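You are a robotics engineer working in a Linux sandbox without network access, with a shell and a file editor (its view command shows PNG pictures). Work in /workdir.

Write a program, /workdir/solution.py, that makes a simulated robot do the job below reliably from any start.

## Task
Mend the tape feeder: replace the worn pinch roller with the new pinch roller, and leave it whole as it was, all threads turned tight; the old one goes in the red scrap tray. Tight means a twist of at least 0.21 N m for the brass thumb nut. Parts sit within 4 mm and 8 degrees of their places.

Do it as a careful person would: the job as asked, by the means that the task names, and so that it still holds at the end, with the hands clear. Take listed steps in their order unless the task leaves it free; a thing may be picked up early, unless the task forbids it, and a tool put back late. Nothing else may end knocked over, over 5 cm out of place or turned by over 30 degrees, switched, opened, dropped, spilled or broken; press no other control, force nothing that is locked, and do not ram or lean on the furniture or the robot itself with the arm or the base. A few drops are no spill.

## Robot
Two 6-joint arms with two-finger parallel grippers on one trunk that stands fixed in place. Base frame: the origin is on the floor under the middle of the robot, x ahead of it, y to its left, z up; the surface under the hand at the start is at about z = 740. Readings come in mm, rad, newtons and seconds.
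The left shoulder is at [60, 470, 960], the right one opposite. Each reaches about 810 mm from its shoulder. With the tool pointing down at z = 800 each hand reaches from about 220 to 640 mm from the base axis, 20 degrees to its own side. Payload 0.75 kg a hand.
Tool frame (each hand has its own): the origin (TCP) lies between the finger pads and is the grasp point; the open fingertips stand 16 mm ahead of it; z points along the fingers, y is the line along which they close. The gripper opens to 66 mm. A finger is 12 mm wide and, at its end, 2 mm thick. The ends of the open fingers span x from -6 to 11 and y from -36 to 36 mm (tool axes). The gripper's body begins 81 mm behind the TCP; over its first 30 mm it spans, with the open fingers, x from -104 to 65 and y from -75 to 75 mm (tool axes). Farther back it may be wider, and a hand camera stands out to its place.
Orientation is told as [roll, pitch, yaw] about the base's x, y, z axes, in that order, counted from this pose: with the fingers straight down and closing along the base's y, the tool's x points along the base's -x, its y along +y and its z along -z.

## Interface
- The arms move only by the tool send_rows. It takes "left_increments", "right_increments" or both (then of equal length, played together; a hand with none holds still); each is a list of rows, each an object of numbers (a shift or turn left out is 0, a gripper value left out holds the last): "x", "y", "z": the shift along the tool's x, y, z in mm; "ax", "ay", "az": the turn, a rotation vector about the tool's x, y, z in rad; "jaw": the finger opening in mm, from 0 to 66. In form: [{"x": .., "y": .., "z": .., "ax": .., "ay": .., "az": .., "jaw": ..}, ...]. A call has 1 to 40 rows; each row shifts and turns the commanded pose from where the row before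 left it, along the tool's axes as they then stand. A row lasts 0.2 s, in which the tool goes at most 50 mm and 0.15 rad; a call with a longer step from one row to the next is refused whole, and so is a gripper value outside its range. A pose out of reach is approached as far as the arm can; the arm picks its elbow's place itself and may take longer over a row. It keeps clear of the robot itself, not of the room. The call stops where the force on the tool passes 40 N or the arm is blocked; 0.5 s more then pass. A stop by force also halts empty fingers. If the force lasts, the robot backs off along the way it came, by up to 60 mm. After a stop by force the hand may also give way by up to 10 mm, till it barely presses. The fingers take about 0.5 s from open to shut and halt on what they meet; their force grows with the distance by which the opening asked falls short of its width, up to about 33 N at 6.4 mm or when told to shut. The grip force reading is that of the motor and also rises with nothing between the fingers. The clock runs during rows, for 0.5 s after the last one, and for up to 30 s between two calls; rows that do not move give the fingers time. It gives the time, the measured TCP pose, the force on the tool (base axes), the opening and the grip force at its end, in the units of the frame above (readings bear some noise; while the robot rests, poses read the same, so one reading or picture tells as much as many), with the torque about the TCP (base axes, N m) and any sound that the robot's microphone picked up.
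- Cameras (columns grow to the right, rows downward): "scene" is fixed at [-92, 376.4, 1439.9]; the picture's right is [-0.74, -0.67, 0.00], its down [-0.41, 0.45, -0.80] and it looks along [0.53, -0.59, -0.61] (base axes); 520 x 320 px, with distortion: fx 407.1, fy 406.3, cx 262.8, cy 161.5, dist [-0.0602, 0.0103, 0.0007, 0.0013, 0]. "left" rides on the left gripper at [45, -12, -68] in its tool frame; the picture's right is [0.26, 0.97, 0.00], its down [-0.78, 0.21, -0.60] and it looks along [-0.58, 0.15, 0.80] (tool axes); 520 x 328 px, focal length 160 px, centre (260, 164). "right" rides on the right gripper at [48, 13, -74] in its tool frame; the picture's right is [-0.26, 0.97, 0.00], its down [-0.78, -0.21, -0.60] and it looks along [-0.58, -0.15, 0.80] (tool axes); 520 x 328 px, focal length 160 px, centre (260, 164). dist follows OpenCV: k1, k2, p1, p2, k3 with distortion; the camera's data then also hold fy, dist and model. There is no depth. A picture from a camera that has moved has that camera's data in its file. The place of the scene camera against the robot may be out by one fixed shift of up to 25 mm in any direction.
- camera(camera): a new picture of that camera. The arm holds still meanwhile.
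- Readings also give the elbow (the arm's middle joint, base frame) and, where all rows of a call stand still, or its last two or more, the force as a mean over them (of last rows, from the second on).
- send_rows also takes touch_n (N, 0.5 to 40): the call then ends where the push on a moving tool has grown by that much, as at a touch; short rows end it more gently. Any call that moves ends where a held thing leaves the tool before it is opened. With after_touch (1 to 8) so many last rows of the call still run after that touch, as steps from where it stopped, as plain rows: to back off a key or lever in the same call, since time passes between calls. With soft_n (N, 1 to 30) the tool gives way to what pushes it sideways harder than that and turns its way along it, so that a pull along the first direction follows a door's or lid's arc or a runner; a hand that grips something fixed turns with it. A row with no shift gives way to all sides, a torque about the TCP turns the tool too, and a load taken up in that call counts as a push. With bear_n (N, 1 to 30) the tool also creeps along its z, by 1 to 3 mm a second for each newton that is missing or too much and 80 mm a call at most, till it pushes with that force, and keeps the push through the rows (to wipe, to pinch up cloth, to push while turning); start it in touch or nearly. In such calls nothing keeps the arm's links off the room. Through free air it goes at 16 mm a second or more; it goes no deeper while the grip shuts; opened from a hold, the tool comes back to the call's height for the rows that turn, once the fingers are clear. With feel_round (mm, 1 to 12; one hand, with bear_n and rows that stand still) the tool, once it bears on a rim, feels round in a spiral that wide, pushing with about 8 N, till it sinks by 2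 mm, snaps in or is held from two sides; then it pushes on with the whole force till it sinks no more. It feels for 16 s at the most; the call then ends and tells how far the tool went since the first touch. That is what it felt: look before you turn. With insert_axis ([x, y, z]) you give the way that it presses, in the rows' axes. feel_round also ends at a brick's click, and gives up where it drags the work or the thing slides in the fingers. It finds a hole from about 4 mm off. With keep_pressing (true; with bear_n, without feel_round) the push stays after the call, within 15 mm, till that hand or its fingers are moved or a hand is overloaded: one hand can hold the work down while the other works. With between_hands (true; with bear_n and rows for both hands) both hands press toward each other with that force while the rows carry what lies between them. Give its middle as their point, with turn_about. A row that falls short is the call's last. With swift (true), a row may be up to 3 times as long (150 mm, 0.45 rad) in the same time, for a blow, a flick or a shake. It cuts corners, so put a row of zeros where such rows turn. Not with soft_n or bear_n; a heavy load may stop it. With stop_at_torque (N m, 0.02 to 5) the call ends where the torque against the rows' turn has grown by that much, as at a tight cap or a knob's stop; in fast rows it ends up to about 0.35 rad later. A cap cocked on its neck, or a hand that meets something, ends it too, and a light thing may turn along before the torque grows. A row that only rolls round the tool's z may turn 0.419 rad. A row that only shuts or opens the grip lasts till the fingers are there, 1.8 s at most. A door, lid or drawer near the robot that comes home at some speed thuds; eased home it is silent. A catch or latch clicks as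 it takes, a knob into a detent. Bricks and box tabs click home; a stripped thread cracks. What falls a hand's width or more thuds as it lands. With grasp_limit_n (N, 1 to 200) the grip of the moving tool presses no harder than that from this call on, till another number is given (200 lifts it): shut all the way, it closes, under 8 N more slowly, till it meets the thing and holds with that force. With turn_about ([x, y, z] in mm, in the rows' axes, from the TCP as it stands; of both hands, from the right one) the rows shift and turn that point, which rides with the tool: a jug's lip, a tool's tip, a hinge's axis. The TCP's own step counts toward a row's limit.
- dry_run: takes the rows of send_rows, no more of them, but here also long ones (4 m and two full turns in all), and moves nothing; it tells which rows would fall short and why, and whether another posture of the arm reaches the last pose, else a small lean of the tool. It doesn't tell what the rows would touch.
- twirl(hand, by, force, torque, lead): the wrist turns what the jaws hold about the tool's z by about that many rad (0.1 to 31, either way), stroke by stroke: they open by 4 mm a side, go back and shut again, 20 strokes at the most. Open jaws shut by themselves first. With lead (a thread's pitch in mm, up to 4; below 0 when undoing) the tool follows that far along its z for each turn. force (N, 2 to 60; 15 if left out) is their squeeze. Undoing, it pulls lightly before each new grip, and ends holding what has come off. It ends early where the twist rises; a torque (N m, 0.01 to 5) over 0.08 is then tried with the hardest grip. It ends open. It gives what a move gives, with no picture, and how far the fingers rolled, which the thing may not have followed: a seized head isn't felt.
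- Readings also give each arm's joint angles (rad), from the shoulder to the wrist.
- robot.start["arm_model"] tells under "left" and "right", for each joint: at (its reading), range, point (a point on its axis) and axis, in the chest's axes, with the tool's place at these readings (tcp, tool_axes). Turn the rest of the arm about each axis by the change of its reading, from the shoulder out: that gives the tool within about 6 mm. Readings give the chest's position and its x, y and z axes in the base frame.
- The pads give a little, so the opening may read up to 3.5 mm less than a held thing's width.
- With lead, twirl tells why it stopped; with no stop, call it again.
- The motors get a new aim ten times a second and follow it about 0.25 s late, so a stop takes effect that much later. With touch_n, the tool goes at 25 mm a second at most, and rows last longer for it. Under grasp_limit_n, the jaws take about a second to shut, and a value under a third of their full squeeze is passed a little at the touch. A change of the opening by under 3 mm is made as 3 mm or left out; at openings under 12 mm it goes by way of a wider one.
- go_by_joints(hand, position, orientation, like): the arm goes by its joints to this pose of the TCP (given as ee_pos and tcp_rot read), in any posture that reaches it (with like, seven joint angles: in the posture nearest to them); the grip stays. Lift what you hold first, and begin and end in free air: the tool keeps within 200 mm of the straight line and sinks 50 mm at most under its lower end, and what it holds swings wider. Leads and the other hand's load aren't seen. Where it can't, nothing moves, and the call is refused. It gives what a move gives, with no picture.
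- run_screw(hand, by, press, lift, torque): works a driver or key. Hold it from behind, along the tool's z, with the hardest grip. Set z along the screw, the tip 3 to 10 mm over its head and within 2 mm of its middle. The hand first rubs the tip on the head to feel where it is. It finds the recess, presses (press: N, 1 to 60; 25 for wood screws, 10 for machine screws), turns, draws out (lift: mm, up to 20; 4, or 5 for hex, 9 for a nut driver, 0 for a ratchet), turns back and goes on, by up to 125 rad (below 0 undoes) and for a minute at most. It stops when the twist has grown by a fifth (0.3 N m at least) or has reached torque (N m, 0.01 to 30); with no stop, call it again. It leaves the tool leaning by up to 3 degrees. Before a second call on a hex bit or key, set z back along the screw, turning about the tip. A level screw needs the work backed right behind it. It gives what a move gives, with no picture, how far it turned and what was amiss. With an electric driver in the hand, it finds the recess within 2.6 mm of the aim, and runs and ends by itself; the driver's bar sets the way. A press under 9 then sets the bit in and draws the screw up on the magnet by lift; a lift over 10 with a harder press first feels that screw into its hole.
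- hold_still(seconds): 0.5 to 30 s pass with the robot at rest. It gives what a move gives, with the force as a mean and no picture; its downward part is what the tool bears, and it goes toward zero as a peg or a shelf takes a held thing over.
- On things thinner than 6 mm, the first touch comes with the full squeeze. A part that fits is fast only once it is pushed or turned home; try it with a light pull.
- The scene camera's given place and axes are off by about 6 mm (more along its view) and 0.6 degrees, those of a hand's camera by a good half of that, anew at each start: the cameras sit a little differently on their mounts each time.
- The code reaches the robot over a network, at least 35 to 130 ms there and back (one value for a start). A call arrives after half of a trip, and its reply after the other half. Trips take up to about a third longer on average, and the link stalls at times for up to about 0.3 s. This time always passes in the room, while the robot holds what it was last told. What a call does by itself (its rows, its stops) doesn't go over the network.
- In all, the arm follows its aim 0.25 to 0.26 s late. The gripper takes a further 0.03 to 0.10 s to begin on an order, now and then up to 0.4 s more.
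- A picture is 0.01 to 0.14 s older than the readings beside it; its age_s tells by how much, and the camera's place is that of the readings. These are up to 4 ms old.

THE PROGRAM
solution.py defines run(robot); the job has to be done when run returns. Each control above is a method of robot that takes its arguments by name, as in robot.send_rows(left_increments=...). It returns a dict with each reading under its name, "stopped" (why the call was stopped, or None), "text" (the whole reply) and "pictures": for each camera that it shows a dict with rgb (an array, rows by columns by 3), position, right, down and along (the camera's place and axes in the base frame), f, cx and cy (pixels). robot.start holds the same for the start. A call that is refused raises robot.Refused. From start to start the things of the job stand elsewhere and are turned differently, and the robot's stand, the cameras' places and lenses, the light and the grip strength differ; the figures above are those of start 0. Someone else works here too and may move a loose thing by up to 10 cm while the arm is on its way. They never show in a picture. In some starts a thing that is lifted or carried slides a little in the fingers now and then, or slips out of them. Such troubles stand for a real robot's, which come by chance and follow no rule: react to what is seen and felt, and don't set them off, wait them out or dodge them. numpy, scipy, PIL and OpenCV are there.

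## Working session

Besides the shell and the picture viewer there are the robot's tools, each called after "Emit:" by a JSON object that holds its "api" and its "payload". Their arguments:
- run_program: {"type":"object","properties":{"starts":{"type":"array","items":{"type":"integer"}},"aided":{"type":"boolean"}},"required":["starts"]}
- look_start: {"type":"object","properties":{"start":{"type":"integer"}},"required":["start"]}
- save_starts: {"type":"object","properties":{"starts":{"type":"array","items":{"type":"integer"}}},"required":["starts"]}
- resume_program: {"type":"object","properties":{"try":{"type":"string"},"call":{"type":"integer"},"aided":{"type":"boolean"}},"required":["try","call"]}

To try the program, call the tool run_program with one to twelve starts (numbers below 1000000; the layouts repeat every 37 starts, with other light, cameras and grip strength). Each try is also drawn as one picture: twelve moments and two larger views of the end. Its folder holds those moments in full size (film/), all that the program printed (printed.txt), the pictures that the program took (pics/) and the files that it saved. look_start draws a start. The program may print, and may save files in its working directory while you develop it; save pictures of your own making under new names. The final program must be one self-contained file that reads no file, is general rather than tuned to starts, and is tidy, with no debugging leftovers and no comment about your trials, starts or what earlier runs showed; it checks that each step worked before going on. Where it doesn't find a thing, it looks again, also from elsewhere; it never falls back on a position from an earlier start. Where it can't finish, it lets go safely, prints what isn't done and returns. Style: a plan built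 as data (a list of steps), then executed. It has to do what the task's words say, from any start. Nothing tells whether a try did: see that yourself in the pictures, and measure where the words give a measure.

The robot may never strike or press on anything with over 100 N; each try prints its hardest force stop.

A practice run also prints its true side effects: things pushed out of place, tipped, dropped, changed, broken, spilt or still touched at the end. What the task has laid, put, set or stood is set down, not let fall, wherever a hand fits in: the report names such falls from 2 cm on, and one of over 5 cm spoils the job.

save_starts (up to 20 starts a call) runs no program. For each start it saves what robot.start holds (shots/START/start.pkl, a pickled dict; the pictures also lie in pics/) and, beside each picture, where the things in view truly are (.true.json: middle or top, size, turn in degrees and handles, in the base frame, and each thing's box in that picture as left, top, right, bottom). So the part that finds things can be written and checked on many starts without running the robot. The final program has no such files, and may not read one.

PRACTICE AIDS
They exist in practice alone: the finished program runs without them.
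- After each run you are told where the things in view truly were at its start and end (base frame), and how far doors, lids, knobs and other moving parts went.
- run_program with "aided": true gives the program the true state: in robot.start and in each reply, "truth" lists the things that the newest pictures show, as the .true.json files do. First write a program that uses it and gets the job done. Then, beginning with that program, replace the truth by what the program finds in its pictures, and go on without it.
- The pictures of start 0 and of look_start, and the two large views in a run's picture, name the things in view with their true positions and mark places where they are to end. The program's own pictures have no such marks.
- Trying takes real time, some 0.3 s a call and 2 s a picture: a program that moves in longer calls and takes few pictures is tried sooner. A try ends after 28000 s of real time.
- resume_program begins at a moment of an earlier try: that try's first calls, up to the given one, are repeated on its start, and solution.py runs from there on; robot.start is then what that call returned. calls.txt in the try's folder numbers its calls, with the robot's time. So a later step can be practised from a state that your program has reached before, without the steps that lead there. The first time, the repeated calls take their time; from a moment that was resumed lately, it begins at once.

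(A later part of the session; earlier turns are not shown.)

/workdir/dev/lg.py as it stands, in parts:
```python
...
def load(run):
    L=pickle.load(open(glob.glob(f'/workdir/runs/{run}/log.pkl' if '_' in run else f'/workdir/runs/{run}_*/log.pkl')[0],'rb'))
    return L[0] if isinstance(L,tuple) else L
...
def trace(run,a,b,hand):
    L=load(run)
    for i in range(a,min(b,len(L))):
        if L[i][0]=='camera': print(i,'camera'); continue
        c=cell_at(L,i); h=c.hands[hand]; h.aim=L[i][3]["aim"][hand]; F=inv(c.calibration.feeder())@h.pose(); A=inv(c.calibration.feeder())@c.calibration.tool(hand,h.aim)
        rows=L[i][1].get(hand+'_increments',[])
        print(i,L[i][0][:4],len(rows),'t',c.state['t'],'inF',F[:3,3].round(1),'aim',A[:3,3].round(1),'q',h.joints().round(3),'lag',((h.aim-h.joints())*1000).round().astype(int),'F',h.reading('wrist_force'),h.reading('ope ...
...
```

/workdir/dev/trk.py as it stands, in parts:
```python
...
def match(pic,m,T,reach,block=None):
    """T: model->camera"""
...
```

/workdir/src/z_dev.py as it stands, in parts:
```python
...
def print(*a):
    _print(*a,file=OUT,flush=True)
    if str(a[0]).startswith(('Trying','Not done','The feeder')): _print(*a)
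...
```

```bash
cd /workdir; sed -n 345,392p runs/020_start12/out.txt | cut -c1-200; cat dev/lg.py; cat dev/t3.py
```

```text
      nudge l t 371.9 inF [-20.7  -0.7 100. ] miss [-0.3 -1.  -0. ] [-0.2  0.1  0. ] lag [  0 -45  -3  -1  -4   0] q6 1.44 F [2.1, -5.6, -2.1] [0.16, 0.06, -0.04] jaw 45.3 0.1
  settle l t 371.9 inF [-20.7  -0.7 100. ] miss [-0.3 -1.  -0. ] [-0.2  0.1  0. ] lag [  0 -45  -3  -1  -4   0] q6 1.44 F [2.1, -5.6, -2.1] [0.16, 0.06, -0.04] jaw 45.3 0.1
  lift True l t 380.5 inF [-21.    0.5 126. ] miss [0. 0. 0.] [0. 0. 0.] lag [  2 -51  -9   1  -1  -2] q6 1.44 F [0.1, -0.5, -5.5] [-0.18, -0.14, -0.03] jaw 27.4 33.4
  [pic 46 call 239 left]
     truth [337.0, 81.0, 794.0] -152.0 [('new pinch', [-116.3, 177.4, 18.0], 129.0, 0), ('pressure ', [0.9, -0.5, 111.0], -152.0, 0), ('brass thu', [-139.8, -205.4, 6.0], -159.0, 0), ('brass thu', [-4
     fit 5 share 0.84 [-0.3  0.2 -0.8] [ 0.1 -0.2 -0. ]
     grip True [-20.5   0.2   9.7] z axis [ 0.01 -0.   -1.  ]
  travel l t 385.9 inF [252.5 214.4 159.1] miss [-1.4  0.3 -0.7] [ 0.   0.2 -0.2] lag [ -2 -37  -4   1  -3  -2] q6 0.17 F [9.4, -1.6, -1.5] [0.06, 0.21, 0.02] jaw 27.4 32.9
  [pic 47 call 243 left]
     truth [337.0, 81.0, 794.0] -152.0 [('new pinch', [-116.3, 177.4, 18.0], 129.0, 0), ('pressure ', [-272.1, -200.8, 145.0], 180.0, 1), ('brass thu', [-139.8, -205.4, 6.0], -159.0, 0), ('brass thu',
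     bare True (490, 390, 757, 0)
  [pic 48 call 245 left]
     truth [337.0, 81.0, 794.0] -152.0 [('new pinch', [-116.3, 177.4, 18.0], 129.0, 0), ('pressure ', [-273.5, -201.2, 56.0], -180.0, 0), ('brass thu', [-139.8, -205.4, 6.0], -159.0, 0), ('brass thu',
     fit 5 share 0.67 [-0.5  0.2 -0.9] [ 0.  -0.8 -0.1]
     fit 5 share 0.67 [-0.5  0.2 -0.9] [ 0.  -0.8 -0.1]
     grip True [-20.1   0.4  10.6] z axis [ 0.02 -0.   -1.  ]
      step l t 392.2 inF [253.1 213.6  30.3] miss [-1.   0.1 -1.1] [ 0.1  0.3 -0.3] lag [-3 -7 -9  3 -8 -3] q6 0.16 F [-6.3, 0.8, 0.3] [-0.02, 0.14, 0.01] jaw 27.4 32.6
      step l t 393.5 inF [253.3 213.6  27.7] miss [-0.8  0.2 -0.6] [-0.   0.2 -0.2] lag [-2 -5  1  0 -7  7] q6 0.16 F [1.7, -0.4, 1.1] [0.05, 0.27, -0.05] jaw 27.4 32.8
      step l t 394.5 inF [253.3 213.2  26.9] miss [-0.6 -0.2  1.2] [-0.   0.2  0.1] lag [  2  -1   1  -2 -10   2] q6 0.17 F [-2.7, 1.1, 4.8] [0.1, 0.0, -0.05] jaw 27.4 33.3
      step l t 395.5 inF [253.6 213.2  25.4] miss [-0.4 -0.1  1.7] [-0.   0.1  0.1] lag [-2  1  0 -1 -9  2] q6 0.17 F [0.0, -0.5, 7.6] [0.15, 0.25, 0.0] jaw 27.4 33.4
      step l t 396.5 inF [254.1 212.7  25.7] miss [ 0.3 -0.3  4. ] [-0.1 -0.1  0.1] lag [ -2   6 -10  -3 -11   4] q6 0.17 F [-7.8, 1.3, 10.5] [0.1, 0.52, -0.02] jaw 27.4 33.1
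  lower l t 396.5 inF [254.1 212.7  25.7] miss [ 0.3 -0.3  5.7] [-0.1 -0.1  0.1] lag [ -2   6 -10  -3 -11   4] q6 0.17 F [-7.8, 1.3, 10.5] [0.1, 0.52, -0.02] jaw 27.4 33.1
  [pic 49 call 254 left]
     truth [337.0, 81.0, 794.0] -152.0 [('new pinch', [-116.3, 177.4, 18.0], 129.0, 0), ('pressure ', [-274.7, -199.3, 11.0], -180.0, 0), ('brass thu', [-139.8, -205.4, 6.0], -159.0, 0), ('brass thu',
     fit 5 share 0.90 [ 0.3 -0.4  1.1] [-0.  -0.3  0.2]
==== MARK 5 call 254 t 399.5
  STEP put the worn roller in the scrap tray
  WAY worn pinch roller right lean 15 direct
  travel l t 405.1 inF [118.8 318.7 319.9] miss [ 1.3 -0.1 -0.1] [-0.1 -0.   0. ] lag [  4 -27   3  -1   5  -5] q6 -0.02 F [4.8, -0.2, 0.1] [-0.05, -0.2, 0.03] jaw 45.3 0.1
  travel r t 412.3 inF [ -6.8  -0.5 134.1] miss [-0.5  0.3 -0.2] [-0.2 -0.1  0.1] lag [  1  -9   8   0 -11   4] q6 -2.50 F [1.0, 3.0, 2.1] [-0.14, 0.12, 0.01] jaw 54.1 0.0
  [pic 50 call 260 right]
     truth [337.0, 81.0, 794.0] -152.0 [('new pinch', [-116.3, 177.4, 18.0], 129.0, 0), ('pressure ', [-274.7, -199.3, 11.0], -180.0, 0), ('brass thu', [-139.8, -205.4, 6.0], -159.0, 0), ('brass thu',
     fit 14 share 0.65 [-0.2  0.8 -0.2] [ 0.  -0.1 -0.2]
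  [pic 51 call 262 right]
     truth [337.0, 81.0, 794.0] -152.0 [('new pinch', [-116.3, 177.4, 18.0], 129.0, 0), ('pressure ', [-274.7, -199.3, 11.0], -180.0, 0), ('brass thu', [-139.8, -205.4, 6.0], -159.0, 0), ('brass thu',
     fit 14 share 0.68 [-0.4  0.1 -0.6] [-0.2 -0.   0.1]
  settle r t 414.6 inF [-7.2 -1.  80.2] miss [-0.5 -0.3  0.9] [-0.2  0.1 -0.1] lag [  0  -7   4   3 -10   2] q6 -2.48 F [1.8, 2.6, 2.2] [-0.17, 0.0, -0.04] jaw 54.1 0.0
      nudge r t 415.4 inF [-6.7 -1.3 73.1] miss [-0.  -0.4 -1.2] [-0.2  0.1  0. ] lag [ -3  -9   5  -1 -10   1] q6 -2.49 F [1.2, 3.1, 2.6] [-0.13, 0.13, -0.06] jaw 54.1 0.0
  settle r t 415.4 inF [-6.7 -1.3 73.1] miss [-0.  -0.4 -1.2] [-0.2  0.1  0. ] lag [ -3  -9   5  -1 -10   1] q6 -2.49 F [1.2, 3.1, 2.6] [-0.13, 0.13, -0.06] jaw 54.1 0.0
  lift False r t 421.5 inF [-8.7 -1.8 79.2] miss [0. 0. 0.] [0. 0. 0.] lag [ -4 -66 -19  -4  14   2] q6 -2.49 F [1.8, 5.0, -12.9] [0.32, -0.18, 0.03] jaw 35.4 32.8
      step r t 422.9 inF [-8.7 -1.6 75.5] miss [-1.3 -0.8 -1.8] [-0.2  0.  -0. ] lag [-5 -6 -4 -1 -4 -1] q6 -2.48 F [-2.6, -4.0, 2.9] [-0.1, 0.15, -0.01] jaw 35.4 32.7
      step r t 423.9 inF [-7.2 -0.7 72.6] miss [-0.5  0.7 -0.8] [0.1 0.2 0. ] lag [ -3 -10 -11  -1  -6   3] q6 -2.49 F [-7.1, -13.1, 1.3] [-0.11, 0.06, 0.01] jaw 35.4 32.8
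      step r t 424.9 inF [-6.5 -1.6 72.8] miss [0.6 0.3 0.2] [ 0.4 -0.1 -0.2] lag [ -2 -50  -5  -3   4  -2] q6 -2.48 F [7.6, 15.3, -3.1] [-0.09, 0.18, -0.03] jaw 35.4 33.2
  lower r t 424.9 inF [-6.5 -1.6 72.8] miss [0.6 0.3 0.2] [ 0.4 -0.1 -0.2] lag [ -2 -50  -5  -3   4  -2] q6 -2.48 F [7.6, 15.3, -3.1] [-0.09, 0.18, -0.03] jaw 35.4 33.2
Trying to put the worn roller in the scrap tray: the worn pinch roller does not come free.
==== MARK 5 recover 272 call 272 t 424.9
  travel r t 434.4 inF [-273.7 -424.   320.1] miss [-1.1  0.5  0.1] [-0.1 -0.2  0.3] lag [ -8 -21  -1   6   6   6] q6 -0.01 F [5.8, 1.8, 2.4] [0.01, -0.18, 0.02] jaw 51.3 0.1
  travel l t 436.4 inF [112.  346.7 331.2] miss [-0.  -1.1  1.2] [-0.  -0.2 -0.2] lag [ -7 -19   3   1  -5   1] q6 0.13 F [3.4, -0.6, 3.4] [0.08, 0.18, 0.0] jaw 66.0 0.1
import sys,glob,pickle,numpy as np,cv2
np.set_printoptions(suppress=True,linewidth=220,precision=2)
exec(''.join(open(f).read() for f in sorted(glob.glob('/workdir/src/[a-i]_*.py'))))
sys.path.insert(0,'/workdir/dev'); from mont import montage
def load(run):
    L=pickle.load(open(glob.glob(f'/workdir/runs/{run}/log.pkl' if '_' in run else f'/workdir/runs/{run}_*/log.pkl')[0],'rb'))
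    return L[0] if isinstance(L,tuple) else L
class Stub:
    def __init__(s,L): s.start=L[0][2]
def cell_at(L,idx):
    """cell as it was after call idx"""
    c=Cell(Stub(L)); c.state=[e[2] for e in L[:idx+1] if 'left_ee_pos' in e[2]][-1]
    s=L[min(idx+1,len(L)-1)][3]
    if s and 'things' in s:
        c.calibration.x,c.calibration.P=s['x'].copy(),s['P'].astype(float)
        for k,p in {**c.parts,'tray':c.tray,'rest':c.rest,'leaflet':c.leaflet,'frame':c.frame}.items(): p.fitted,p.pose,p.grip,p.last_seen,p.decoys=copy.deepcopy(s['things'][k])
        for n,h in c.hands.items(): h.aim=s['aim'][n].copy(); h.held=c.parts[s['held'][n][0]] if s['held'][n] else None
    if s and 'parts' in s:
        c.calibration.x,c.calibration.P=s['x'].copy(),s['P'].copy()
        for k,p in c.parts.items(): p.fitted,p.pose,p.grip=s['parts'][k]
        for n,h in c.hands.items(): h.aim=s['aim'][n].copy(); h.held=c.parts[s['held'][n][0]] if s['held'][n] else None
    return c
def shot(L,k):
    """cell and view at picture k"""
    idx=[i for i,e in enumerate(L) if e[0]=='camera'][k]; cell=cell_at(L,idx)
    cell.robot.camera=lambda camera:L[idx][2]; n=L[idx][1]['camera']
    v=cell.hands[n].look() if n!='scene' else View(L[idx][2]['pictures'][n]); v.truth=L[idx][2].get('truth'); v.call=idx
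    return cell,v
def trace(run,a,b,hand):
    L=load(run)
    for i in range(a,min(b,len(L))):
        if L[i][0]=='camera': print(i,'camera'); continue
        c=cell_at(L,i); h=c.hands[hand]; h.aim=L[i][3]["aim"][hand]; F=inv(c.calibration.feeder())@h.pose(); A=inv(c.calibration.feeder())@c.calibration.tool(hand,h.aim)
        rows=L[i][1].get(hand+'_increments',[])
        print(i,L[i][0][:4],len(rows),'t',c.state['t'],'inF',F[:3,3].round(1),'aim',A[:3,3].round(1),'q',h.joints().round(3),'lag',((h.aim-h.joints())*1000).round().astype(int),'F',h.reading('wrist_force'),h.reading('opening'),L[i][2]['stopped'] or '')
def canvas(v,k=3,gamma=.7): return cv2.resize((255*(v.rgb/255.)**gamma).astype(np.uint8),None,fx=k,fy=k,interpolation=cv2.INTER_CUBIC)
def over(im,v,model,T,col=(255,0,255),outline=False):
    k=im.shape[1]/v.rgb.shape[1]; i=model.visible(inv(T)[:3,3],outline)
    for u in v.project(carry(T,model.points[i])):
        if abs(u).max()<2000: cv2.circle(im,tuple(np.round(((u+.5)*k-.5)*8).astype(int)),7,col,-1,cv2.LINE_AA,3)
    return im
def crop(im,x0,x1,y0,y1):
    k=im.shape[1]/520; return im[int(y0*k):int(y1*k),int(x0*k):int(x1*k)]
from lg import *
import re
rows=[]
for run in sorted(glob.glob('/workdir/runs/016_*')):
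    L=load(run.split('/')[-1]); ts={round(e[2].get('t',-1),1):i for i,e in enumerate(L) if 'left_ee_pos' in e[2]}
    for l in open(run+'/out.txt'):
        m=re.match(r'\s+lift (\w+) (.) t (\S+)',l)
        if m:
            hand={'l':'left','r':'right'}[m.group(2)]; i=ts[round(float(m.group(3)),1)]; F=[]
            while L[i][0]=='send_rows' and not any('jaw' in r for r in L[i][1].get(hand+'_increments',[])) and len(F)<12:
                F.append(L[i][2][hand+'_wrist_force'][2]); i-=1
            rows.append((min(F),run[-7:],m.group(3),m.group(1),F[::-1]))
for r in sorted(rows)[:14]: print(r)
print(len(rows))
trace('016_start8',274,284,'right')
```

```bash
cd /workdir/dev; grep -h "lift False" ../runs/020_*/out.txt | cut -c1-200; cat > t13.py <<'E'
from lg import *
trace('020_start12',263,273,'right')
E
python3 t13.py; sed -n 1,158p ../src/a_geom.py
```

```text
  lift False r t 421.5 inF [-8.7 -1.8 79.2] miss [0. 0. 0.] [0. 0. 0.] lag [ -4 -66 -19  -4  14   2] q6 -2.49 F [1.8, 5.0, -12.9] [0.32, -0.18, 0.03] jaw 35.4 32.8
  lift False r t 490.8 inF [-8.4 -1.7 79.2] miss [0. 0. 0.] [0. 0. 0.] lag [ -3 -71 -13  -6  10   0] q6 -2.48 F [1.3, 4.9, -13.1] [0.31, -0.29, -0.07] jaw 35.4 32.9
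  lift False r t 561.3 inF [-7.2 -1.8 76.3] miss [0. 0. 0.] [0. 0. 0.] lag [  3 -68 -13  -2   8   2] q6 -2.49 F [3.2, 3.5, -12.2] [0.28, -0.23, 0.04] jaw 35.4 33.3
  lift False r t 633.1 inF [-8.2 -1.6 74. ] miss [0. 0. 0.] [0. 0. 0.] lag [  0 -64 -13  -2  10   1] q6 -2.48 F [1.1, 2.6, -12.8] [0.25, -0.21, 0.03] jaw 35.2 32.8
  lift False r t 706.4 inF [-6.6 -2.1 86. ] miss [0. 0. 0.] [0. 0. 0.] lag [  4 -64 -21   5  19  -6] q6 -2.48 F [3.5, 6.4, -11.8] [0.28, -0.41, -0.18] jaw 35.4 33.4
  lift False r t 782.5 inF [-6.7 -1.5 75.6] miss [0. 0. 0.] [0. 0. 0.] lag [  0 -65 -10   6   8   2] q6 -2.49 F [2.4, 3.5, -12.7] [0.27, -0.29, 0.03] jaw 35.4 32.6
  lift False r t 432.9 inF [ 1.   0.6 82.3] miss [0. 0. 0.] [0. 0. 0.] lag [  3 -63 -15  -1  13   4] q6 -0.44 F [4.0, 2.9, -13.3] [0.43, -0.3, -0.02] jaw 35.6 33.1
  lift False r t 434.3 inF [ 8.6 -2.6 76.6] miss [0. 0. 0.] [0. 0. 0.] lag [  4 -68 -18   4  11   0] q6 2.43 F [2.8, 3.4, -15.1] [0.55, -0.03, 0.13] jaw 35.5 33.2
  lift False r t 499.7 inF [10.  -2.2 75.7] miss [0. 0. 0.] [0. 0. 0.] lag [  4 -69 -14   7   7   1] q6 2.43 F [2.2, 2.1, -12.5] [0.43, -0.11, 0.09] jaw 35.5 32.8
  lift False r t 569.1 inF [ 9.9 -2.4 81.7] miss [0. 0. 0.] [0. 0. 0.] lag [  4 -79  -2   4   0  -2] q6 2.43 F [4.4, 4.8, -13.9] [0.43, -0.17, 0.02] jaw 35.5 32.7
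  lift False r t 637.5 inF [ 7.1 -2.8 78.6] miss [0. 0. 0.] [0. 0. 0.] lag [  0 -69 -11  -2   9  -1] q6 2.43 F [0.4, 3.0, -12.5] [0.45, -0.16, 0.04] jaw 35.5 32.7
  lift False r t 709.6 inF [ 8.2 -2.7 76.5] miss [0. 0. 0.] [0. 0. 0.] lag [  4 -69 -15   3  12   0] q6 2.44 F [4.6, 8.2, -14.3] [0.49, -0.15, 0.1] jaw 35.5 32.9
  lift False r t 778.7 inF [ 8.3 -2.3 80. ] miss [0. 0. 0.] [0. 0. 0.] lag [  3 -69  -6   5  16  -4] q6 2.44 F [6.3, 12.4, -15.2] [0.55, -0.18, -0.01] jaw 35.5 33.0
  lift False r t 431.6 inF [-6.3  0.2 98.8] miss [0. 0. 0.] [0. 0. 0.] lag [ -3 -64 -20  -4  16   0] q6 2.82 F [2.4, 5.4, -12.2] [0.47, -0.28, -0.04] jaw 35.5 32.9
263 send 2 t 414.6 inF [-7.2 -1.  80.2] aim [-6.1  0.6 83.9] q [ 1.13  0.92  0.92 -0.09  1.08 -2.48] lag [  0  -7   4   3 -10   2] F [1.8, 2.6, 2.2] 54.1 
264 go_b 0 t 415.4 inF [-6.7 -1.3 73.1] aim [-6.1  0.6 83.9] q [ 1.13  0.93  0.92 -0.09  1.07 -2.48] lag [  1 -18   0   3   5   3] F [1.2, 3.1, 2.6] 54.1 
265 send 2 t 417.0 inF [-7.2 -1.5 72.6] aim [-2.1  2.1 93.5] q [ 1.13  0.93  0.92 -0.09  1.07 -2.49] lag [  0 -30  -6  -2  -2   1] F [1.9, 3.3, -0.9] 35.4 
266 send 3 t 418.2 inF [-8.4 -1.7 73. ] aim [  0.4   3.8 114. ] q [ 1.13  0.93  0.92 -0.08  1.07 -2.49] lag [  0 -57 -18  -4   8   1] F [0.1, 0.9, -5.8] 35.4 
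267 send 2 t 419.3 inF [-8.4 -1.2 74.5] aim [  1.5   1.8 118. ] q [ 1.13  0.94  0.91 -0.08  1.09 -2.49] lag [ -4 -66  -9  -5   3   2] F [0.8, 3.8, -7.8] 35.4 
268 send 2 t 420.3 inF [-8.7 -1.8 77.2] aim [ -1.9  -0.7 116.3] q [ 1.13  0.93  0.92 -0.08  1.09 -2.49] lag [ -3 -63  -3  -6  12   1] F [9.0, 19.7, -8.4] 35.4 
269 send 3 t 421.5 inF [-8.7 -1.8 79.2] aim [  1.1   1.5 126. ] q [ 1.13  0.93  0.91 -0.08  1.09 -2.49] lag [ -4 -66 -19  -4  14   2] F [1.8, 5.0, -12.9] 35.4 
270 send 4 t 422.9 inF [-8.7 -1.6 75.5] aim [-4.6 -2.6 80.8] q [ 1.13  0.93  0.92 -0.09  1.07 -2.48] lag [-5 -6 -4 -1 -4 -1] F [-2.6, -4.0, 2.9] 35.4 
271 send 2 t 423.9 inF [-7.2 -0.7 72.6] aim [-1.6  0.9 82.5] q [ 1.13  0.94  0.92 -0.08  1.07 -2.49] lag [ -3 -10 -11  -1  -6   3] F [-7.1, -13.1, 1.3] 35.4 
272 send 2 t 424.9 inF [-6.5 -1.6 72.8] aim [  0.3   1.  105. ] q [ 1.13  0.93  0.93 -0.09  1.06 -2.48] lag [ -2 -50  -5  -3   4  -2] F [7.6, 15.3, -3.1] 35.4 
"""Mends the tape feeder: swaps its pinch roller and closes it up again.

Lengths are in mm and angles in rad. Poses are 4 x 4 matrices.
"""
import copy
import functools
import itertools

import cv2
import numpy as np
from scipy.spatial.transform import Rotation

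TABLE = 740.0
HANDS = ("left", "right")


# ---------------------------------------------------------------- geometry

def turn(vector):
    return Rotation.from_rotvec(vector).as_matrix()


def rx(a):
    c, s = np.cos(a), np.sin(a)
    return np.array([[1.0, 0, 0], [0, c, -s], [0, s, c]])


def ry(a):
    c, s = np.cos(a), np.sin(a)
    return np.array([[c, 0, s], [0, 1.0, 0], [-s, 0, c]])


def rz(a):
    c, s = np.cos(a), np.sin(a)
    return np.array([[c, -s, 0], [s, c, 0], [0, 0, 1.0]])


def frame(place=(0, 0, 0), axes=np.eye(3)):
    T = np.eye(4)
    T[:3, :3], T[:3, 3] = axes, place
    return T


def shift(x=0, y=0, z=0):
    return frame((x, y, z))


def raised(T, dz):
    return shift(z=dz) @ T


def inv(T):
    return frame(-T[:3, :3].T @ T[:3, 3], T[:3, :3].T)


def carry(T, points):
    return np.asarray(points) @ T[:3, :3].T + T[:3, 3]


def at_height(places, z):
    return np.concatenate([places, np.full((*np.shape(places)[:-1], 1), z)], -1)


def lean_of(T):
    """The angle between a pose's z axis and the upright, either way up."""
    return np.arccos(min(1, abs(T[2, 2])))


def levelled(T):
    return frame(T[:3, 3], rz(bearing(T[:3, 0])))


def resting(T):
    """A pose that was seen, taken as level unless it clearly is not."""
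    return levelled(T) if lean_of(T) < 0.08 else T


def from_vector(v):
    return frame(v[:3], turn(v[3:]))


def to_vector(T):
    return np.r_[T[:3, 3], Rotation.from_matrix(T[:3, :3]).as_rotvec()]


def wrap(a, period=2 * np.pi):
    return (a + period / 2) % period - period / 2


def bearing(v):
    return np.arctan2(v[1], v[0])


def norm(v):
    return np.linalg.norm(v, axis=-1)


def slopes(f, x, steps):
    """Jacobian of f at x by forward differences."""
    f0 = f(x)
    return np.stack([(f(x + d) - f0) / d.sum() for d in np.eye(len(x)) * steps], -1)


# -------------------------------------------------------------- kinematics

DOWN = np.diag([-1.0, 1, -1])
SIDE = {"left": -1, "right": 1}
SHOULDER = {h: np.array([60.0, -470.0 * s, 960.0]) for h, s in SIDE.items()}
UPPER_ARM = np.array([60.0, 0, 300.0])
FOREARM, WRIST = 300.0, 199.8


def forward(hand, q):
    s = SIDE[hand]
    swing = rz(s * q[0])
    forearm = swing @ ry(q[1] + q[2])
    axes = forearm @ rz(s * q[3]) @ ry(q[4]) @ rz(s * q[5])
    place = SHOULDER[hand] + swing @ ry(q[1]) @ UPPER_ARM + forearm[:, 2] * FOREARM + axes[:, 2] * WRIST
    return frame(place, axes)


def wrist_of(hand, T):
    return T[:3, 3] - T[:3, 2] * WRIST - SHOULDER[hand]


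def inverse(hand, T, roll=0.0):
    """Joint angles for a tool pose, the last one taken nearest to roll."""
    s, w = SIDE[hand], wrist_of(hand, T)
    upper, crank = norm(UPPER_ARM), np.arctan2(UPPER_ARM[0], UPPER_ARM[2])
    bend = np.arccos(np.clip((w @ w - upper ** 2 - FOREARM ** 2) / (2 * upper * FOREARM), -1, 1))
    lift = np.arctan2(norm(w[:2]), w[2]) - np.arctan2(FOREARM * np.sin(bend), upper + FOREARM * np.cos(bend))
    M = (rz(bearing(w)) @ ry(lift + bend)).T @ T[:3, :3]
    last = s * np.arctan2(M[2, 1], -M[2, 0])
    return np.array([s * bearing(w), lift - crank, bend + crank, s * bearing(M[:, 2]),
                     np.arccos(np.clip(M[2, 2], -1, 1)), roll + wrap(last - roll)])


def course(hand, start, end, count):
    """Tool poses on the way between two sets of joint angles; the wrist goes round the shoulder."""
    def spread(q):
        w = wrist_of(hand, forward(hand, q))
        return np.array([q[0], norm(w[:2]), w[2], q[3], q[1] + q[2] + q[4], q[5]])

    def pose(c):
        wrist = SHOULDER[hand] + rz(SIDE[hand] * c[0]) @ (c[1], 0, c[2])
        q = inverse(hand, frame(wrist + (0, 0, WRIST)))
        return forward(hand, [*q[:3], c[3], c[4] - q[1] - q[2], c[5]])

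    return [pose(c) for c in np.linspace(spread(start), spread(end), count + 1)]


def gravity_levers(q):
    """Rough share of the arm's weight that each joint bears."""
    elbow = UPPER_ARM[0] * np.cos(q[1]) + UPPER_ARM[2] * np.sin(q[1])
    wrist, tool = FOREARM * np.sin(q[1] + q[2]), 100 * np.sin(q[1] + q[2] + q[4])
    return np.array([0, 1.6 * elbow + 1.2 * wrist + 0.8 * tool, 1.2 * wrist + 0.8 * tool, 0, 0.8 * tool, 0]) / 600
```

```bash
cd /workdir/src; cat b_shapes.py e_cell.py
```

```text
# ------------------------------------------------------------------ shapes

class Solid:
    """Convex body spanned between two rings of corners."""

    def __init__(self, A, B, paint, smooth=False):
        A, B = np.array(A, float), np.array(B, float)
        n, middle = len(A), (A.mean(0) + B.mean(0)) / 2

        def outward(N, P):
            return N / norm(N)[:, None] * np.sign(np.sum(N * (P - middle), 1))[:, None]

        sides = outward(np.cross(np.roll(A, -1, 0) - A, B - A), A)
        U, V = [np.tile(outward(np.cross(X[1] - X[0], X[2] - X[1])[None], X[:1]), (n, 1)) for X in (A, B)]
        self.normals = np.vstack([sides, U[:1], V[:1]])
        self.offsets = np.sum(self.normals * np.vstack([A, A[:1], B[:1]]), 1)
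        self.starts, self.ends = np.vstack([A, B, A]), np.vstack([np.roll(A, -1, 0), np.roll(B, -1, 0), B])
        self.face1, self.face2 = np.vstack([sides] * 3), np.vstack([U, V, np.roll(sides, 1, 0)])
        self.smooth = np.r_[np.zeros(2 * n, bool), np.full(n, smooth)]
        self.corners, self.paint = np.vstack([A, B]), paint

    def moved(self, T):
        return Solid(*np.split(carry(T, self.corners), 2), self.paint, self.smooth[-1])

    def distance(self, points):
        """How far the points lie outside the nearest face; below zero inside."""
        return (points @ self.normals.T - self.offsets).max(-1)


def prism(outline, axis, span, paint, smooth=False):
    rings = [np.roll(np.c_[np.array(outline, float), np.full(len(outline), float(w))], axis + 1, 1) for w in span]
    return Solid(*rings, paint, smooth)


def box(x, y, z, paint):
    return prism([(x[0], y[0]), (x[1], y[0]), (x[1], y[1]), (x[0], y[1])], 2, z, paint)


def rod(middle, radius, axis, span, paint, n=24):
    a, r = np.arange(n) * 2 * np.pi / n, radius / (1 - (np.pi / n) ** 2 / 3)
    return prism(np.c_[middle[0] + r * np.cos(a), middle[1] + r * np.sin(a)], axis, span, paint, True)


class Model:
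    """Solids with points sampled along their edges."""

    def __init__(self, solids, gap=3.0):
        def joined(key):
            return np.concatenate([getattr(s, key) for s in solids])

        a, b = joined("starts"), joined("ends")
        length = norm(b - a)
        counts = np.maximum(1, np.round(length / gap)).astype(int)
        edge = np.repeat(np.arange(len(a)), counts)
        part = np.concatenate([(np.arange(k) + 0.5) / k for k in counts])
        self.solids = solids
        self.points = a[edge] + (b - a)[edge] * part[:, None]
        self.tangents = ((b - a) / length[:, None])[edge]
        self.face1, self.face2, self.smooth = joined("face1")[edge], joined("face2")[edge], joined("smooth")[edge]
        self.owner = np.repeat(np.arange(len(solids)), [len(s.starts) for s in solids])[edge]

    def hides(self, points, eye, owner=None):
        rays = (eye - points) / norm(eye - points)[:, None]
        hidden = np.zeros(len(points), bool)
        for i, solid in enumerate(self.solids):
            rate = rays @ solid.normals.T
            t = (solid.offsets - points @ solid.normals.T) / np.where(abs(rate) < 1e-9, 1e-9, rate)
            enter, leave = np.where(rate < 0, t, -1e9).max(1), np.where(rate >= 0, t, 1e9).min(1)
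            hit = leave > np.maximum(enter, 0) + 0.3
            hidden |= hit if owner is None else hit & (owner != i)
        return hidden

    def visible(self, eye, outline_only=False):
        front1, front2 = [np.sum((eye - self.points) * n, 1) > 0 for n in (self.face1, self.face2)]
        i = np.flatnonzero(np.where(self.smooth | outline_only, front1 != front2, front1 | front2))
        return i[~self.hides(self.points[i], eye, self.owner[i])]


# The feeder's own frame lies on the table under its middle, with x along the bridge.
POST_X, STUD_TOP, CHEEK_TOP = 70.0, 108.0, 81.4


def frame_solids():
    solids = [box((-87.2, 87.2), (-56.8, 56.8), (0, 11.5), "blue"), rod((0, 32), 16, 0, (-35, 35), "steel")]
    for s in (-1, 1):
        for t in (-1, 1):
            cheek = [(8.5, 11.5), (33.8, 11.5), (33.8, 49.4), (22, CHEEK_TOP), (9.8, CHEEK_TOP), (8.5, 76)]
            solids.append(prism(np.multiply(cheek, (t, 1)), 0, (s * 38.1, s * 51.8), "blue"))
        solids.append(box((-38.1, 38.1), (s * 21, s * 54.9), (44, 45.9), "white"))
        solids.append(rod((s * POST_X, 0), 7.8, 2, (11.5, 87.1), "steel"))
        solids.append(rod((s * POST_X, 0), 2.9, 2, (87.1, STUD_TOP - 0.7), "steel", 12))
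    return solids


def nut_solids():
    return [rod((0, 0), 13.7, 2, (-6, 6), "brass"), rod((0, 0), 3.2, 2, (-6.05, 6.05), "hole", 16)]


def bridge_solids():
    solids = [box((-84.9, 84.9), (-14, 14), (-5, 5), "white")]
    for s in (-1, 1):
        solids.append(rod((s * POST_X, 0), 3.4, 2, (-5.05, 5.05), "hole", 16))
        solids.append(box((s * 39, s * 51), (-7, 7), (-17, -5), "steel"))
    return solids


def roller_solids(paint):
    return [rod((0, 0), 17.9, 0, (-35.2, 35.2), paint), rod((0, 0), 7.4, 0, (-55, 55), "brass")]


def tray_solids():
    solids = [box((-84, 84), (-59, 59), (0, 4), "red")]
    for s in (-1, 1):
        solids.append(prism([(s * 51, 0), (s * 56, 0), (s * 66, 38), (s * 61, 38)], 0, (-85, 85), "red"))
        solids.append(prism([(0, s * 76), (0, s * 81), (38, s * 91), (38, s * 86)], 1, (-60, 60), "red"))
        solids.append(box((-92, 92), (s * 61, s * 72), (36, 41), "red"))
        solids.append(box((s * 86, s * 97), (-67, 67), (36, 41), "red"))
    return solids


def rest_solids():
    forks = [box((s * 39, s * 51), (-16, 16), (6, 30), "wood") for s in (-1, 1)]
    return [box((-62.5, 62.5), (-27.5, 27.5), (0, 6), "wood"), *forks]


def leaflet_solids():
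    return [box((-210, 210), (-96, 96), (0, 2), "paper"), prism([(-96, 0), (96, 0), (60, 265)], 0, (-210, 210), "paper")]


def finger_ring(opening, side, back, extra=0.0):
    """The four corners of a finger's cross-section, so far back from its end."""
    x = (-1.45 - 0.358 * back, 8.26 + 0.203 * back)
    y = (opening / 2 + 0.08 + 0.099 * back, opening / 2 + 1.88 + 0.437 * back + extra)
    return [(x[i], side * y[j], 16 - back) for i, j in ((0, 0), (1, 0), (1, 1), (0, 1))]


def finger_solids(opening, near=(0, 0.0), far=(40, 0.0)):
    return [Solid(finger_ring(opening, s, *near), finger_ring(opening, s, *far), "black") for s in (-1, 1)]


def knuckle_solids(opening):
    return finger_solids(opening, (38, 0), (52, 10)) + finger_solids(opening, (52, 10), (85, 4))


def gripper_points(opening):
    """Points on the outside of the fingers, and points on the gripper's body and camera."""
    fingers = [finger_ring(opening, s, back, 7 * (back > 45)) for s in (-1, 1) for back in (0, 8, 16, 26, 38, 55, 75)]
    x, y = np.mgrid[-104:65:11j, -75:75:9j].reshape(2, -1)
    return np.concatenate(fingers), np.vstack([np.c_[x, y, np.full(len(x), -81)], [(62, 0, -60)]])


ROBOT_FRONT = [box((-200, 165), (-700, 700), (600, 890), "black"), box((-200, 130), (-700, 700), (890, 980), "black")]


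# ------------------------------------------------------------------ things

class Thing:
    """Something on the table. foot is the height of its frame when it stands there."""

    def __init__(self, name, solids, foot=0.0, berth=10.0, gap=4.0):
        self.name, self.solids, self.model, self.foot, self.berth = name, solids, Model(solids, gap), foot, berth
        self.extent = abs(np.vstack([solid.corners for solid in solids])).max(0)[:2]
        self.pose = self.fitted = self.grip = self.last_seen = None
        self.round_about, self.decoys = None, []

    def lose(self, place):
        self.pose = self.fitted = self.grip = None
        self.last_seen = place[:2]


class Part(Thing):
    """A part that the hands move. It is fitted to the feeder, loose at a pose, held with a grip, or lost.

    seat: its pose on the feeder; entry: how far above its seat it meets the feeder; hold: how far along
    it and how deep it is gripped; turns: turns that leave its shape the same; round_about: the axis
    about which it is round; thread: how far it is screwed down.
    """

    def __init__(self, name, solids, seat, foot, width, entry, hold, turns, round_about=None, thread=0.0):
        super().__init__(name, solids, foot, gap=1.5)
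        self.seat, self.width, self.entry, self.hold, self.thread = seat, width, entry, hold, thread
        self.turns, self.round_about = [frame(axes=axes) for axes in turns], round_about
        self.opening = width + 18
        self.fitted = seat

    def height(self):
        """How far above its seat the fitted part is."""
        return self.fitted[2, 3] - self.seat[2, 3]

    def sway(self, mm):
        """The spread of a pose that may be off by so much at any of the part's edges."""
        return mm / np.array([1, 1, 1, self.extent[1], self.extent[0], self.extent[0]])

    def grasp(self, pitch):
        """The tool's pose in the part's frame, leaning about the line along which the fingers close."""
        along, depth = self.hold
        return frame((along, 0, 0), ry(pitch) @ DOWN) @ shift(-6 * min(abs(pitch), 0.4), 0, -depth - 4 * abs(pitch))


def make_nut(side):
    return Part("thumb nut", nut_solids(), shift(side * POST_X, 0, 103), 6.0, 27.0, 11.0, (0, 13.3),
                [rz(k * np.pi / 8) for k in range(16)], round_about=2, thread=6.0)


def make_bridge():
    return Part("pressure bridge", bridge_solids(), shift(z=92), 17.0, 27.5, 21.0, (-20, 8.0), [rz(0), rz(np.pi)])


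def make_roller(name, paint):
    return Part(name, roller_solids(paint), shift(z=66), 17.9, 35.5, 31.0, (3, 8.0),
                [rz(end) @ rx(spin) for end in (0, np.pi) for spin in np.arange(-4, 5) * 0.12], round_about=0)


class Cell:
    """The robot, and what is known of the things on the table."""

    def __init__(self, robot):
        self.robot, self.state = robot, robot.start
        self.hands = {name: Hand(self, name) for name in HANDS}
        self.calibration = Calibration({name: inv(hand.read_pose()) @ View(robot.start["pictures"][name]).given
                                        for name, hand in self.hands.items()})
        self.parts = {"first nut": make_nut(-1), "second nut": make_nut(1), "bridge": make_bridge(),
                      "worn roller": make_roller("worn pinch roller", "brown"),
                      "new roller": make_roller("new pinch roller", "orange")}
        self.parts["new roller"].fitted = None
        self.tray, self.rest = Thing("scrap tray", tray_solids(), berth=0), Thing("roller rest", rest_solids(), berth=0)
        self.leaflet = Thing("leaflet", leaflet_solids(), berth=40, gap=50)
        self.frame = Thing("tape feeder", frame_solids())
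        self.bare, self.calibrated, self.surveys = None, set(), 0
        self.random = np.random.default_rng(0)

    def call(self, control, **arguments):
        try:
            reply = getattr(self.robot, control)(**arguments)
        except self.robot.Refused as refusal:
            raise Trouble(f"the robot refused: {refusal}") from None
        if "left_ee_pos" in reply:
            self.state = reply
        return reply

    def pose_of(self, thing):
        if thing is self.frame:
            return self.calibration.feeder()
        return thing.pose if thing.fitted is None else self.calibration.feeder() @ thing.fitted

    def feeder_solids(self, but=None):
        return self.frame.solids + [solid.moved(part.fitted) for part in self.parts.values()
                                    if part.fitted is not None and part is not but for solid in part.solids]

    def loose_things(self, but=None):
        things = (self.tray, self.rest, self.leaflet, *self.parts.values())
        return [thing for thing in things if thing.pose is not None and thing is not but]

    def obstacles(self, but=None):
        """Groups of solids with their poses."""
        return [(self.feeder_solids(but), self.calibration.feeder()), (ROBOT_FRONT, np.eye(4)),
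                *[(thing.solids, thing.pose) for thing in self.loose_things(but)]]

    def tall_obstacles(self):
        leaflet = [] if self.leaflet.pose is None else [(self.leaflet.solids, self.leaflet.pose)]
        return [(ROBOT_FRONT, np.eye(4)), *leaflet]

    def camera_of(self, view):
        return self.calibration.camera(view.hand, view.joints)

    def past_load(self, view):
        """The picture with the part that its hand holds blocked out."""
        part = self.hands[view.hand].held
        return view.without(part.solids, inv(self.calibration.mount(view.hand)) @ part.grip) if part else view

    def best_fit(self, view, model, guess, spread, tries, enough, reaches):
        """Fits the model from starts scattered ever more widely round the guess, till a fit is good enough."""
        best = None
        for k in range(tries):
            start = guess @ from_vector(self.random.multivariate_normal(np.zeros(6), spread) * np.sqrt(k / 4))
            found = fit_model(view, model, guess, 4 * spread, reaches, start=start)
            best = found if best is None or found[1] > best[1] else best
            if best[1] > enough:
                break
        return best

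    def learn_mount(self, view):
        def tool_seen(x):
            return inv(self.calibration.mount(view.hand, x))

        model = Model(finger_solids(view.opening), 1.0)
        guess = search_fingers(view, model, inv(self.calibration.mounts[view.hand]))
        spread = np.diag([3, 3, 3, 0.004, 0.004, 0.004]) ** 2
        T, share, information = fit_model(view, model, guess, spread, (3, 2, 2, 2), match_fingers)
        if share > 0.6:
            self.calibration.observe(tool_seen, T, information, [0.2, 0.2, 0.4, 0.002, 0.002, 0.002])
        return share > 0.6

    def learn_feeder(self, view, hint=None, needed=0.38):
        """Corrects the feeder's place and the arm's calibration by this picture, if it shows the feeder."""
        def feeder_seen(x):
            return inv(self.calibration.camera(view.hand, view.joints, x)) @ self.calibration.feeder(x)

        guess, spread = self.calibration.predict(feeder_seen)
        spread += np.diag([0.7, 0.7, 0.7, 0.005, 0.005, 0.005]) ** 2
        reaches = (10, 8, 6, 4, 3, 2, 2) if spread[:3, :3].trace() > 16 else (5, 4, 3, 2, 2)
        model, start = Model(self.feeder_solids()), guess if hint is None else inv(self.camera_of(view)) @ hint
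        T, share, information = self.best_fit(self.past_load(view), model, start, spread, 20, 0.6, reaches)
        if share > needed:
            moved = to_vector(inv(guess) @ T)[[0, 1, 5]]
            if norm(moved / np.sqrt(spread.diagonal()[[0, 1, 5]])) > 5:
                self.calibration.loosen_feeder(20, 0.2)
            self.calibration.observe(feeder_seen, T, information, [0.2, 0.2, 0.3, 0.003, 0.003, 0.002])
        return share > needed

    def fit_pose(self, view, thing, guess, spread, tries=24, enough=0.7):
        """The thing's pose in the base frame that suits the picture best, and the share of edges that agree."""
        camera, spread = self.camera_of(view), np.array(spread, float)
        if thing.round_about is not None:
            spread[3 + thing.round_about] = 0.005
        T, share, _ = self.best_fit(view, thing.model, inv(camera) @ guess, np.diag(spread ** 2), tries, enough,
                                    (8, 6, 4, 3, 2, 2))
        return camera @ T, share

    def learn_grip(self, view):
        """Corrects how the held part sits in the fingers, between which it may have slid or pivoted."""
        part, tool = self.hands[view.hand].held, self.calibration.tool(view.hand, view.joints)
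        seen, share = self.fit_pose(view, part, tool @ part.grip, [1.5, 1.5, 1.5, 0.02, 0.05, 0.02], 12)
        if share < 0.7:
            wide = self.fit_pose(view, part, tool @ part.grip, [5, 1.5, 3, 0.03, 0.2, 0.03], 60, 0.8)
            seen, share = max((seen, share + 0.05), wide, key=lambda fit: fit[1])
        if share > 0.5:
            part.grip = inv(tool) @ seen
        return share > 0.5
```

```bash
cd /workdir/dev; cat > t14.py <<'E'
from lg import *
import re
rows=[]
for run in sorted(glob.glob('/workdir/runs/02[0]_*')+glob.glob('/workdir/runs/019_*')):
    L=load(run.split('/')[-1]); ts={round(e[2].get('t',-1),1):i for i,e in enumerate(L) if 'left_ee_pos' in e[2]}
    for l in open(run+'/out.txt'):
        m=re.match(r'\s+lift (\w+) (.) t (\S+)',l)
        if m:
            hand={'l':'left','r':'right'}[m.group(2)]; i=ts[round(float(m.group(3)),1)]; F=[];Z=[]
            part=L[i][3]['held'][hand]
            while L[i][0]=='send_rows' and not any('jaw' in r for r in L[i][1].get(hand+'_increments',[])) and len(F)<22:
                F.append(L[i][2][hand+'_wrist_force'][2]); Z.append(L[i][2][hand+'_ee_pos'][2]); i-=1
            Z.append(L[i][2][hand+'_ee_pos'][2]); Z=np.array(Z[::-1])
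            rows.append((part[0],min(F),run[-7:],m.group(3),m.group(1),F[::-1],(Z-Z[0]).round(0)[1:].astype(int).tolist()))
for key in ('nut','bridge','worn','new'):
    R=sorted([r for r in rows if key in r[0]],key=lambda r:r[1])
    print(key,len(R))
    for r in R[:(24 if key=='worn' else 7)]: print('  ',*r)
E
python3 t14.py
```

```text
nut 49
   second nut -7.1 start13 1206.3 True [-6.1, -7.1] [4, 7]
   second nut -7.1 start21 772.1 True [-7.1, -5.6] [3, 7]
   second nut -7.0 start22 812.0 True [-5.0, -7.0] [5, 7]
   first nut -6.8 start18 590.2 True [-6.8, -6.4] [3, 6]
   second nut -6.7 start14 955.8 True [-6.7, -6.4] [4, 7]
   second nut -6.7 start16 720.0 True [-6.7, -5.8] [3, 6]
   first nut -6.7 start22 640.0 True [-6.7, -5.7] [4, 7]
bridge 23
   bridge -8.0 start14 400.1 True [-6.1, -6.4, -7.3, -8.0, -7.2, -6.1, -6.4] [3, 5, 9, 14, 17, 22, 25]
   bridge -8.0 start20 708.1 True [-7.7, -8.0] [3, 6]
   bridge -7.7 start13 759.8 True [-3.5, -2.9, -7.2, -6.5, -7.7, -7.1, -5.9] [5, 5, 10, 14, 17, 22, 24]
   bridge -7.5 start13 925.9 True [-7.5, -7.1] [3, 6]
   bridge -7.4 start15 503.5 True [-7.4, -7.4] [3, 6]
   bridge -7.4 start17 392.1 True [-4.2, -7.4, -7.0, -5.8, -5.0, -6.4, -6.3] [2, 6, 10, 14, 19, 22, 26]
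   bridge -7.2 start16 388.0 True [-6.5, -4.5, -6.1, -6.3, -7.1, -7.2, -4.2] [2, 6, 8, 12, 16, 20, 26]
worn 25
   worn roller -15.2 start17 778.7 False [-6.6, -12.2, -12.2, -15.2] [1, 2, 6, 6]
   worn roller -15.1 start17 434.3 False [-5.3, -7.0, -15.1] [1, 2, 2]
   worn roller -14.3 start17 709.6 False [-5.1, -9.9, -14.3] [0, 1, 2]
   worn roller -13.9 start17 569.1 False [-4.0, -8.9, -10.1, -9.6, -13.9] [1, 4, 4, 5, 8]
   worn roller -13.3 start14 432.9 False [-6.4, -10.0, -8.3, -13.3] [1, 2, 8, 8]
   worn roller -13.1 start12 490.8 False [-4.3, -7.4, -10.3, -13.1] [1, 2, 4, 5]
   worn roller -12.9 start12 421.5 False [-5.8, -7.8, -8.4, -12.9] [0, 2, 5, 7]
   worn roller -12.8 start12 633.1 False [-7.4, -12.8] [1, 2]
   worn roller -12.7 start12 782.5 False [-9.0, -12.7] [1, 2]
   worn roller -12.5 start17 499.7 False [-4.5, -5.6, -12.5] [1, 1, 2]
   worn roller -12.5 start17 637.5 False [-3.7, -7.8, -12.5] [1, 2, 3]
   worn roller -12.2 start12 561.3 False [-6.6, -11.7, -12.2] [0, 1, 3]
   worn roller -12.2 start22 431.6 False [-2.9, -8.4, -5.4, -7.5, -8.8, -6.8, -7.6, -12.2] [2, 3, 11, 14, 17, 21, 23, 24]
   worn roller -11.8 start12 706.4 False [-5.4, -5.4, -8.5, -10.1, -11.8] [1, 1, 8, 8, 11]
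   worn roller -11.1 start22 512.2 True [-6.3, -11.1, -9.5, -9.9, -10.1, -5.9, -10.3, -11.1, -4.8, -5.8] [0, 3, 7, 11, 15, 22, 22, 24, 34, 34]
   worn roller -9.3 _start0 459.6 True [-5.0, -5.3, -5.4, -6.1, -9.3, -6.2, -6.4, -6.9, -6.5, -6.4] [1, 4, 8, 12, 13, 18, 23, 26, 30, 33]
   worn roller -9.3 start21 437.3 True [-4.6, -8.5, -7.1, -9.3, -6.0, -6.4, -5.6, -7.0, -3.8, -5.1] [1, 3, 7, 8, 15, 19, 23, 28, 32, 34]
   worn roller -8.5 start18 435.2 True [-2.6, -6.5, -8.5, -6.3, -7.5, -7.1, -7.1, -6.8, -8.3, -3.8] [0, 2, 4, 11, 14, 17, 21, 26, 30, 33]
   worn roller -8.0 start16 428.6 True [-3.7, -6.0, -6.7, -7.5, -6.6, -7.0, -6.7, -6.0, -8.0, -6.9] [2, 4, 8, 11, 15, 18, 23, 27, 30, 33]
   worn roller -7.9 start15 424.9 True [-3.1, -7.1, -5.9, -7.7, -6.8, -7.9, -7.3, -6.5, -5.8, -6.7] [1, 2, 8, 11, 13, 19, 21, 25, 31, 33]
   worn roller -7.8 start14 501.4 True [-4.6, -6.3, -7.7, -7.2, -6.4, -5.8, -6.6, -7.8, -6.7, -6.4] [1, 4, 7, 11, 17, 20, 24, 27, 31, 33]
   worn roller -7.5 start13 809.8 True [-6.1, -4.8, -6.5, -4.4, -5.1, -7.5, -6.8, -6.6, -6.5, -7.2] [4, 4, 7, 12, 17, 20, 24, 28, 31, 33]
   worn roller -7.2 start10 684.3 True [-6.1, -6.4, -7.2, -7.1, -6.6, -5.8, -6.1, -7.0, -4.7, -5.9] [2, 4, 8, 12, 16, 20, 24, 28, 32, 37]
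   worn roller -7.0 start20 602.3 True [-6.6, -6.9, -6.3, -5.9, -6.7, -5.8, -6.9, -6.5, -7.0, -6.2] [2, 5, 8, 14, 16, 20, 24, 28, 33, 34]
new 12
   new roller -7.8 start13 881.4 True [-7.8, -7.4] [2, 4]
   new roller -7.2 start10 729.0 True [-7.2, -6.3] [0, 3]
   new roller -6.6 start20 633.3 True [-6.5, -6.6] [2, 4]
   new roller -6.5 start10 823.6 True [-6.5, -5.9] [4, 8]
   new roller -6.5 start18 469.4 True [-6.1, -6.5] [0, 2]
   new roller -6.1 start22 550.7 True [-6.1, -5.7] [-1, 3]
   new roller -5.9 _start0 493.2 True [-4.0, -5.9] [0, 2]
```

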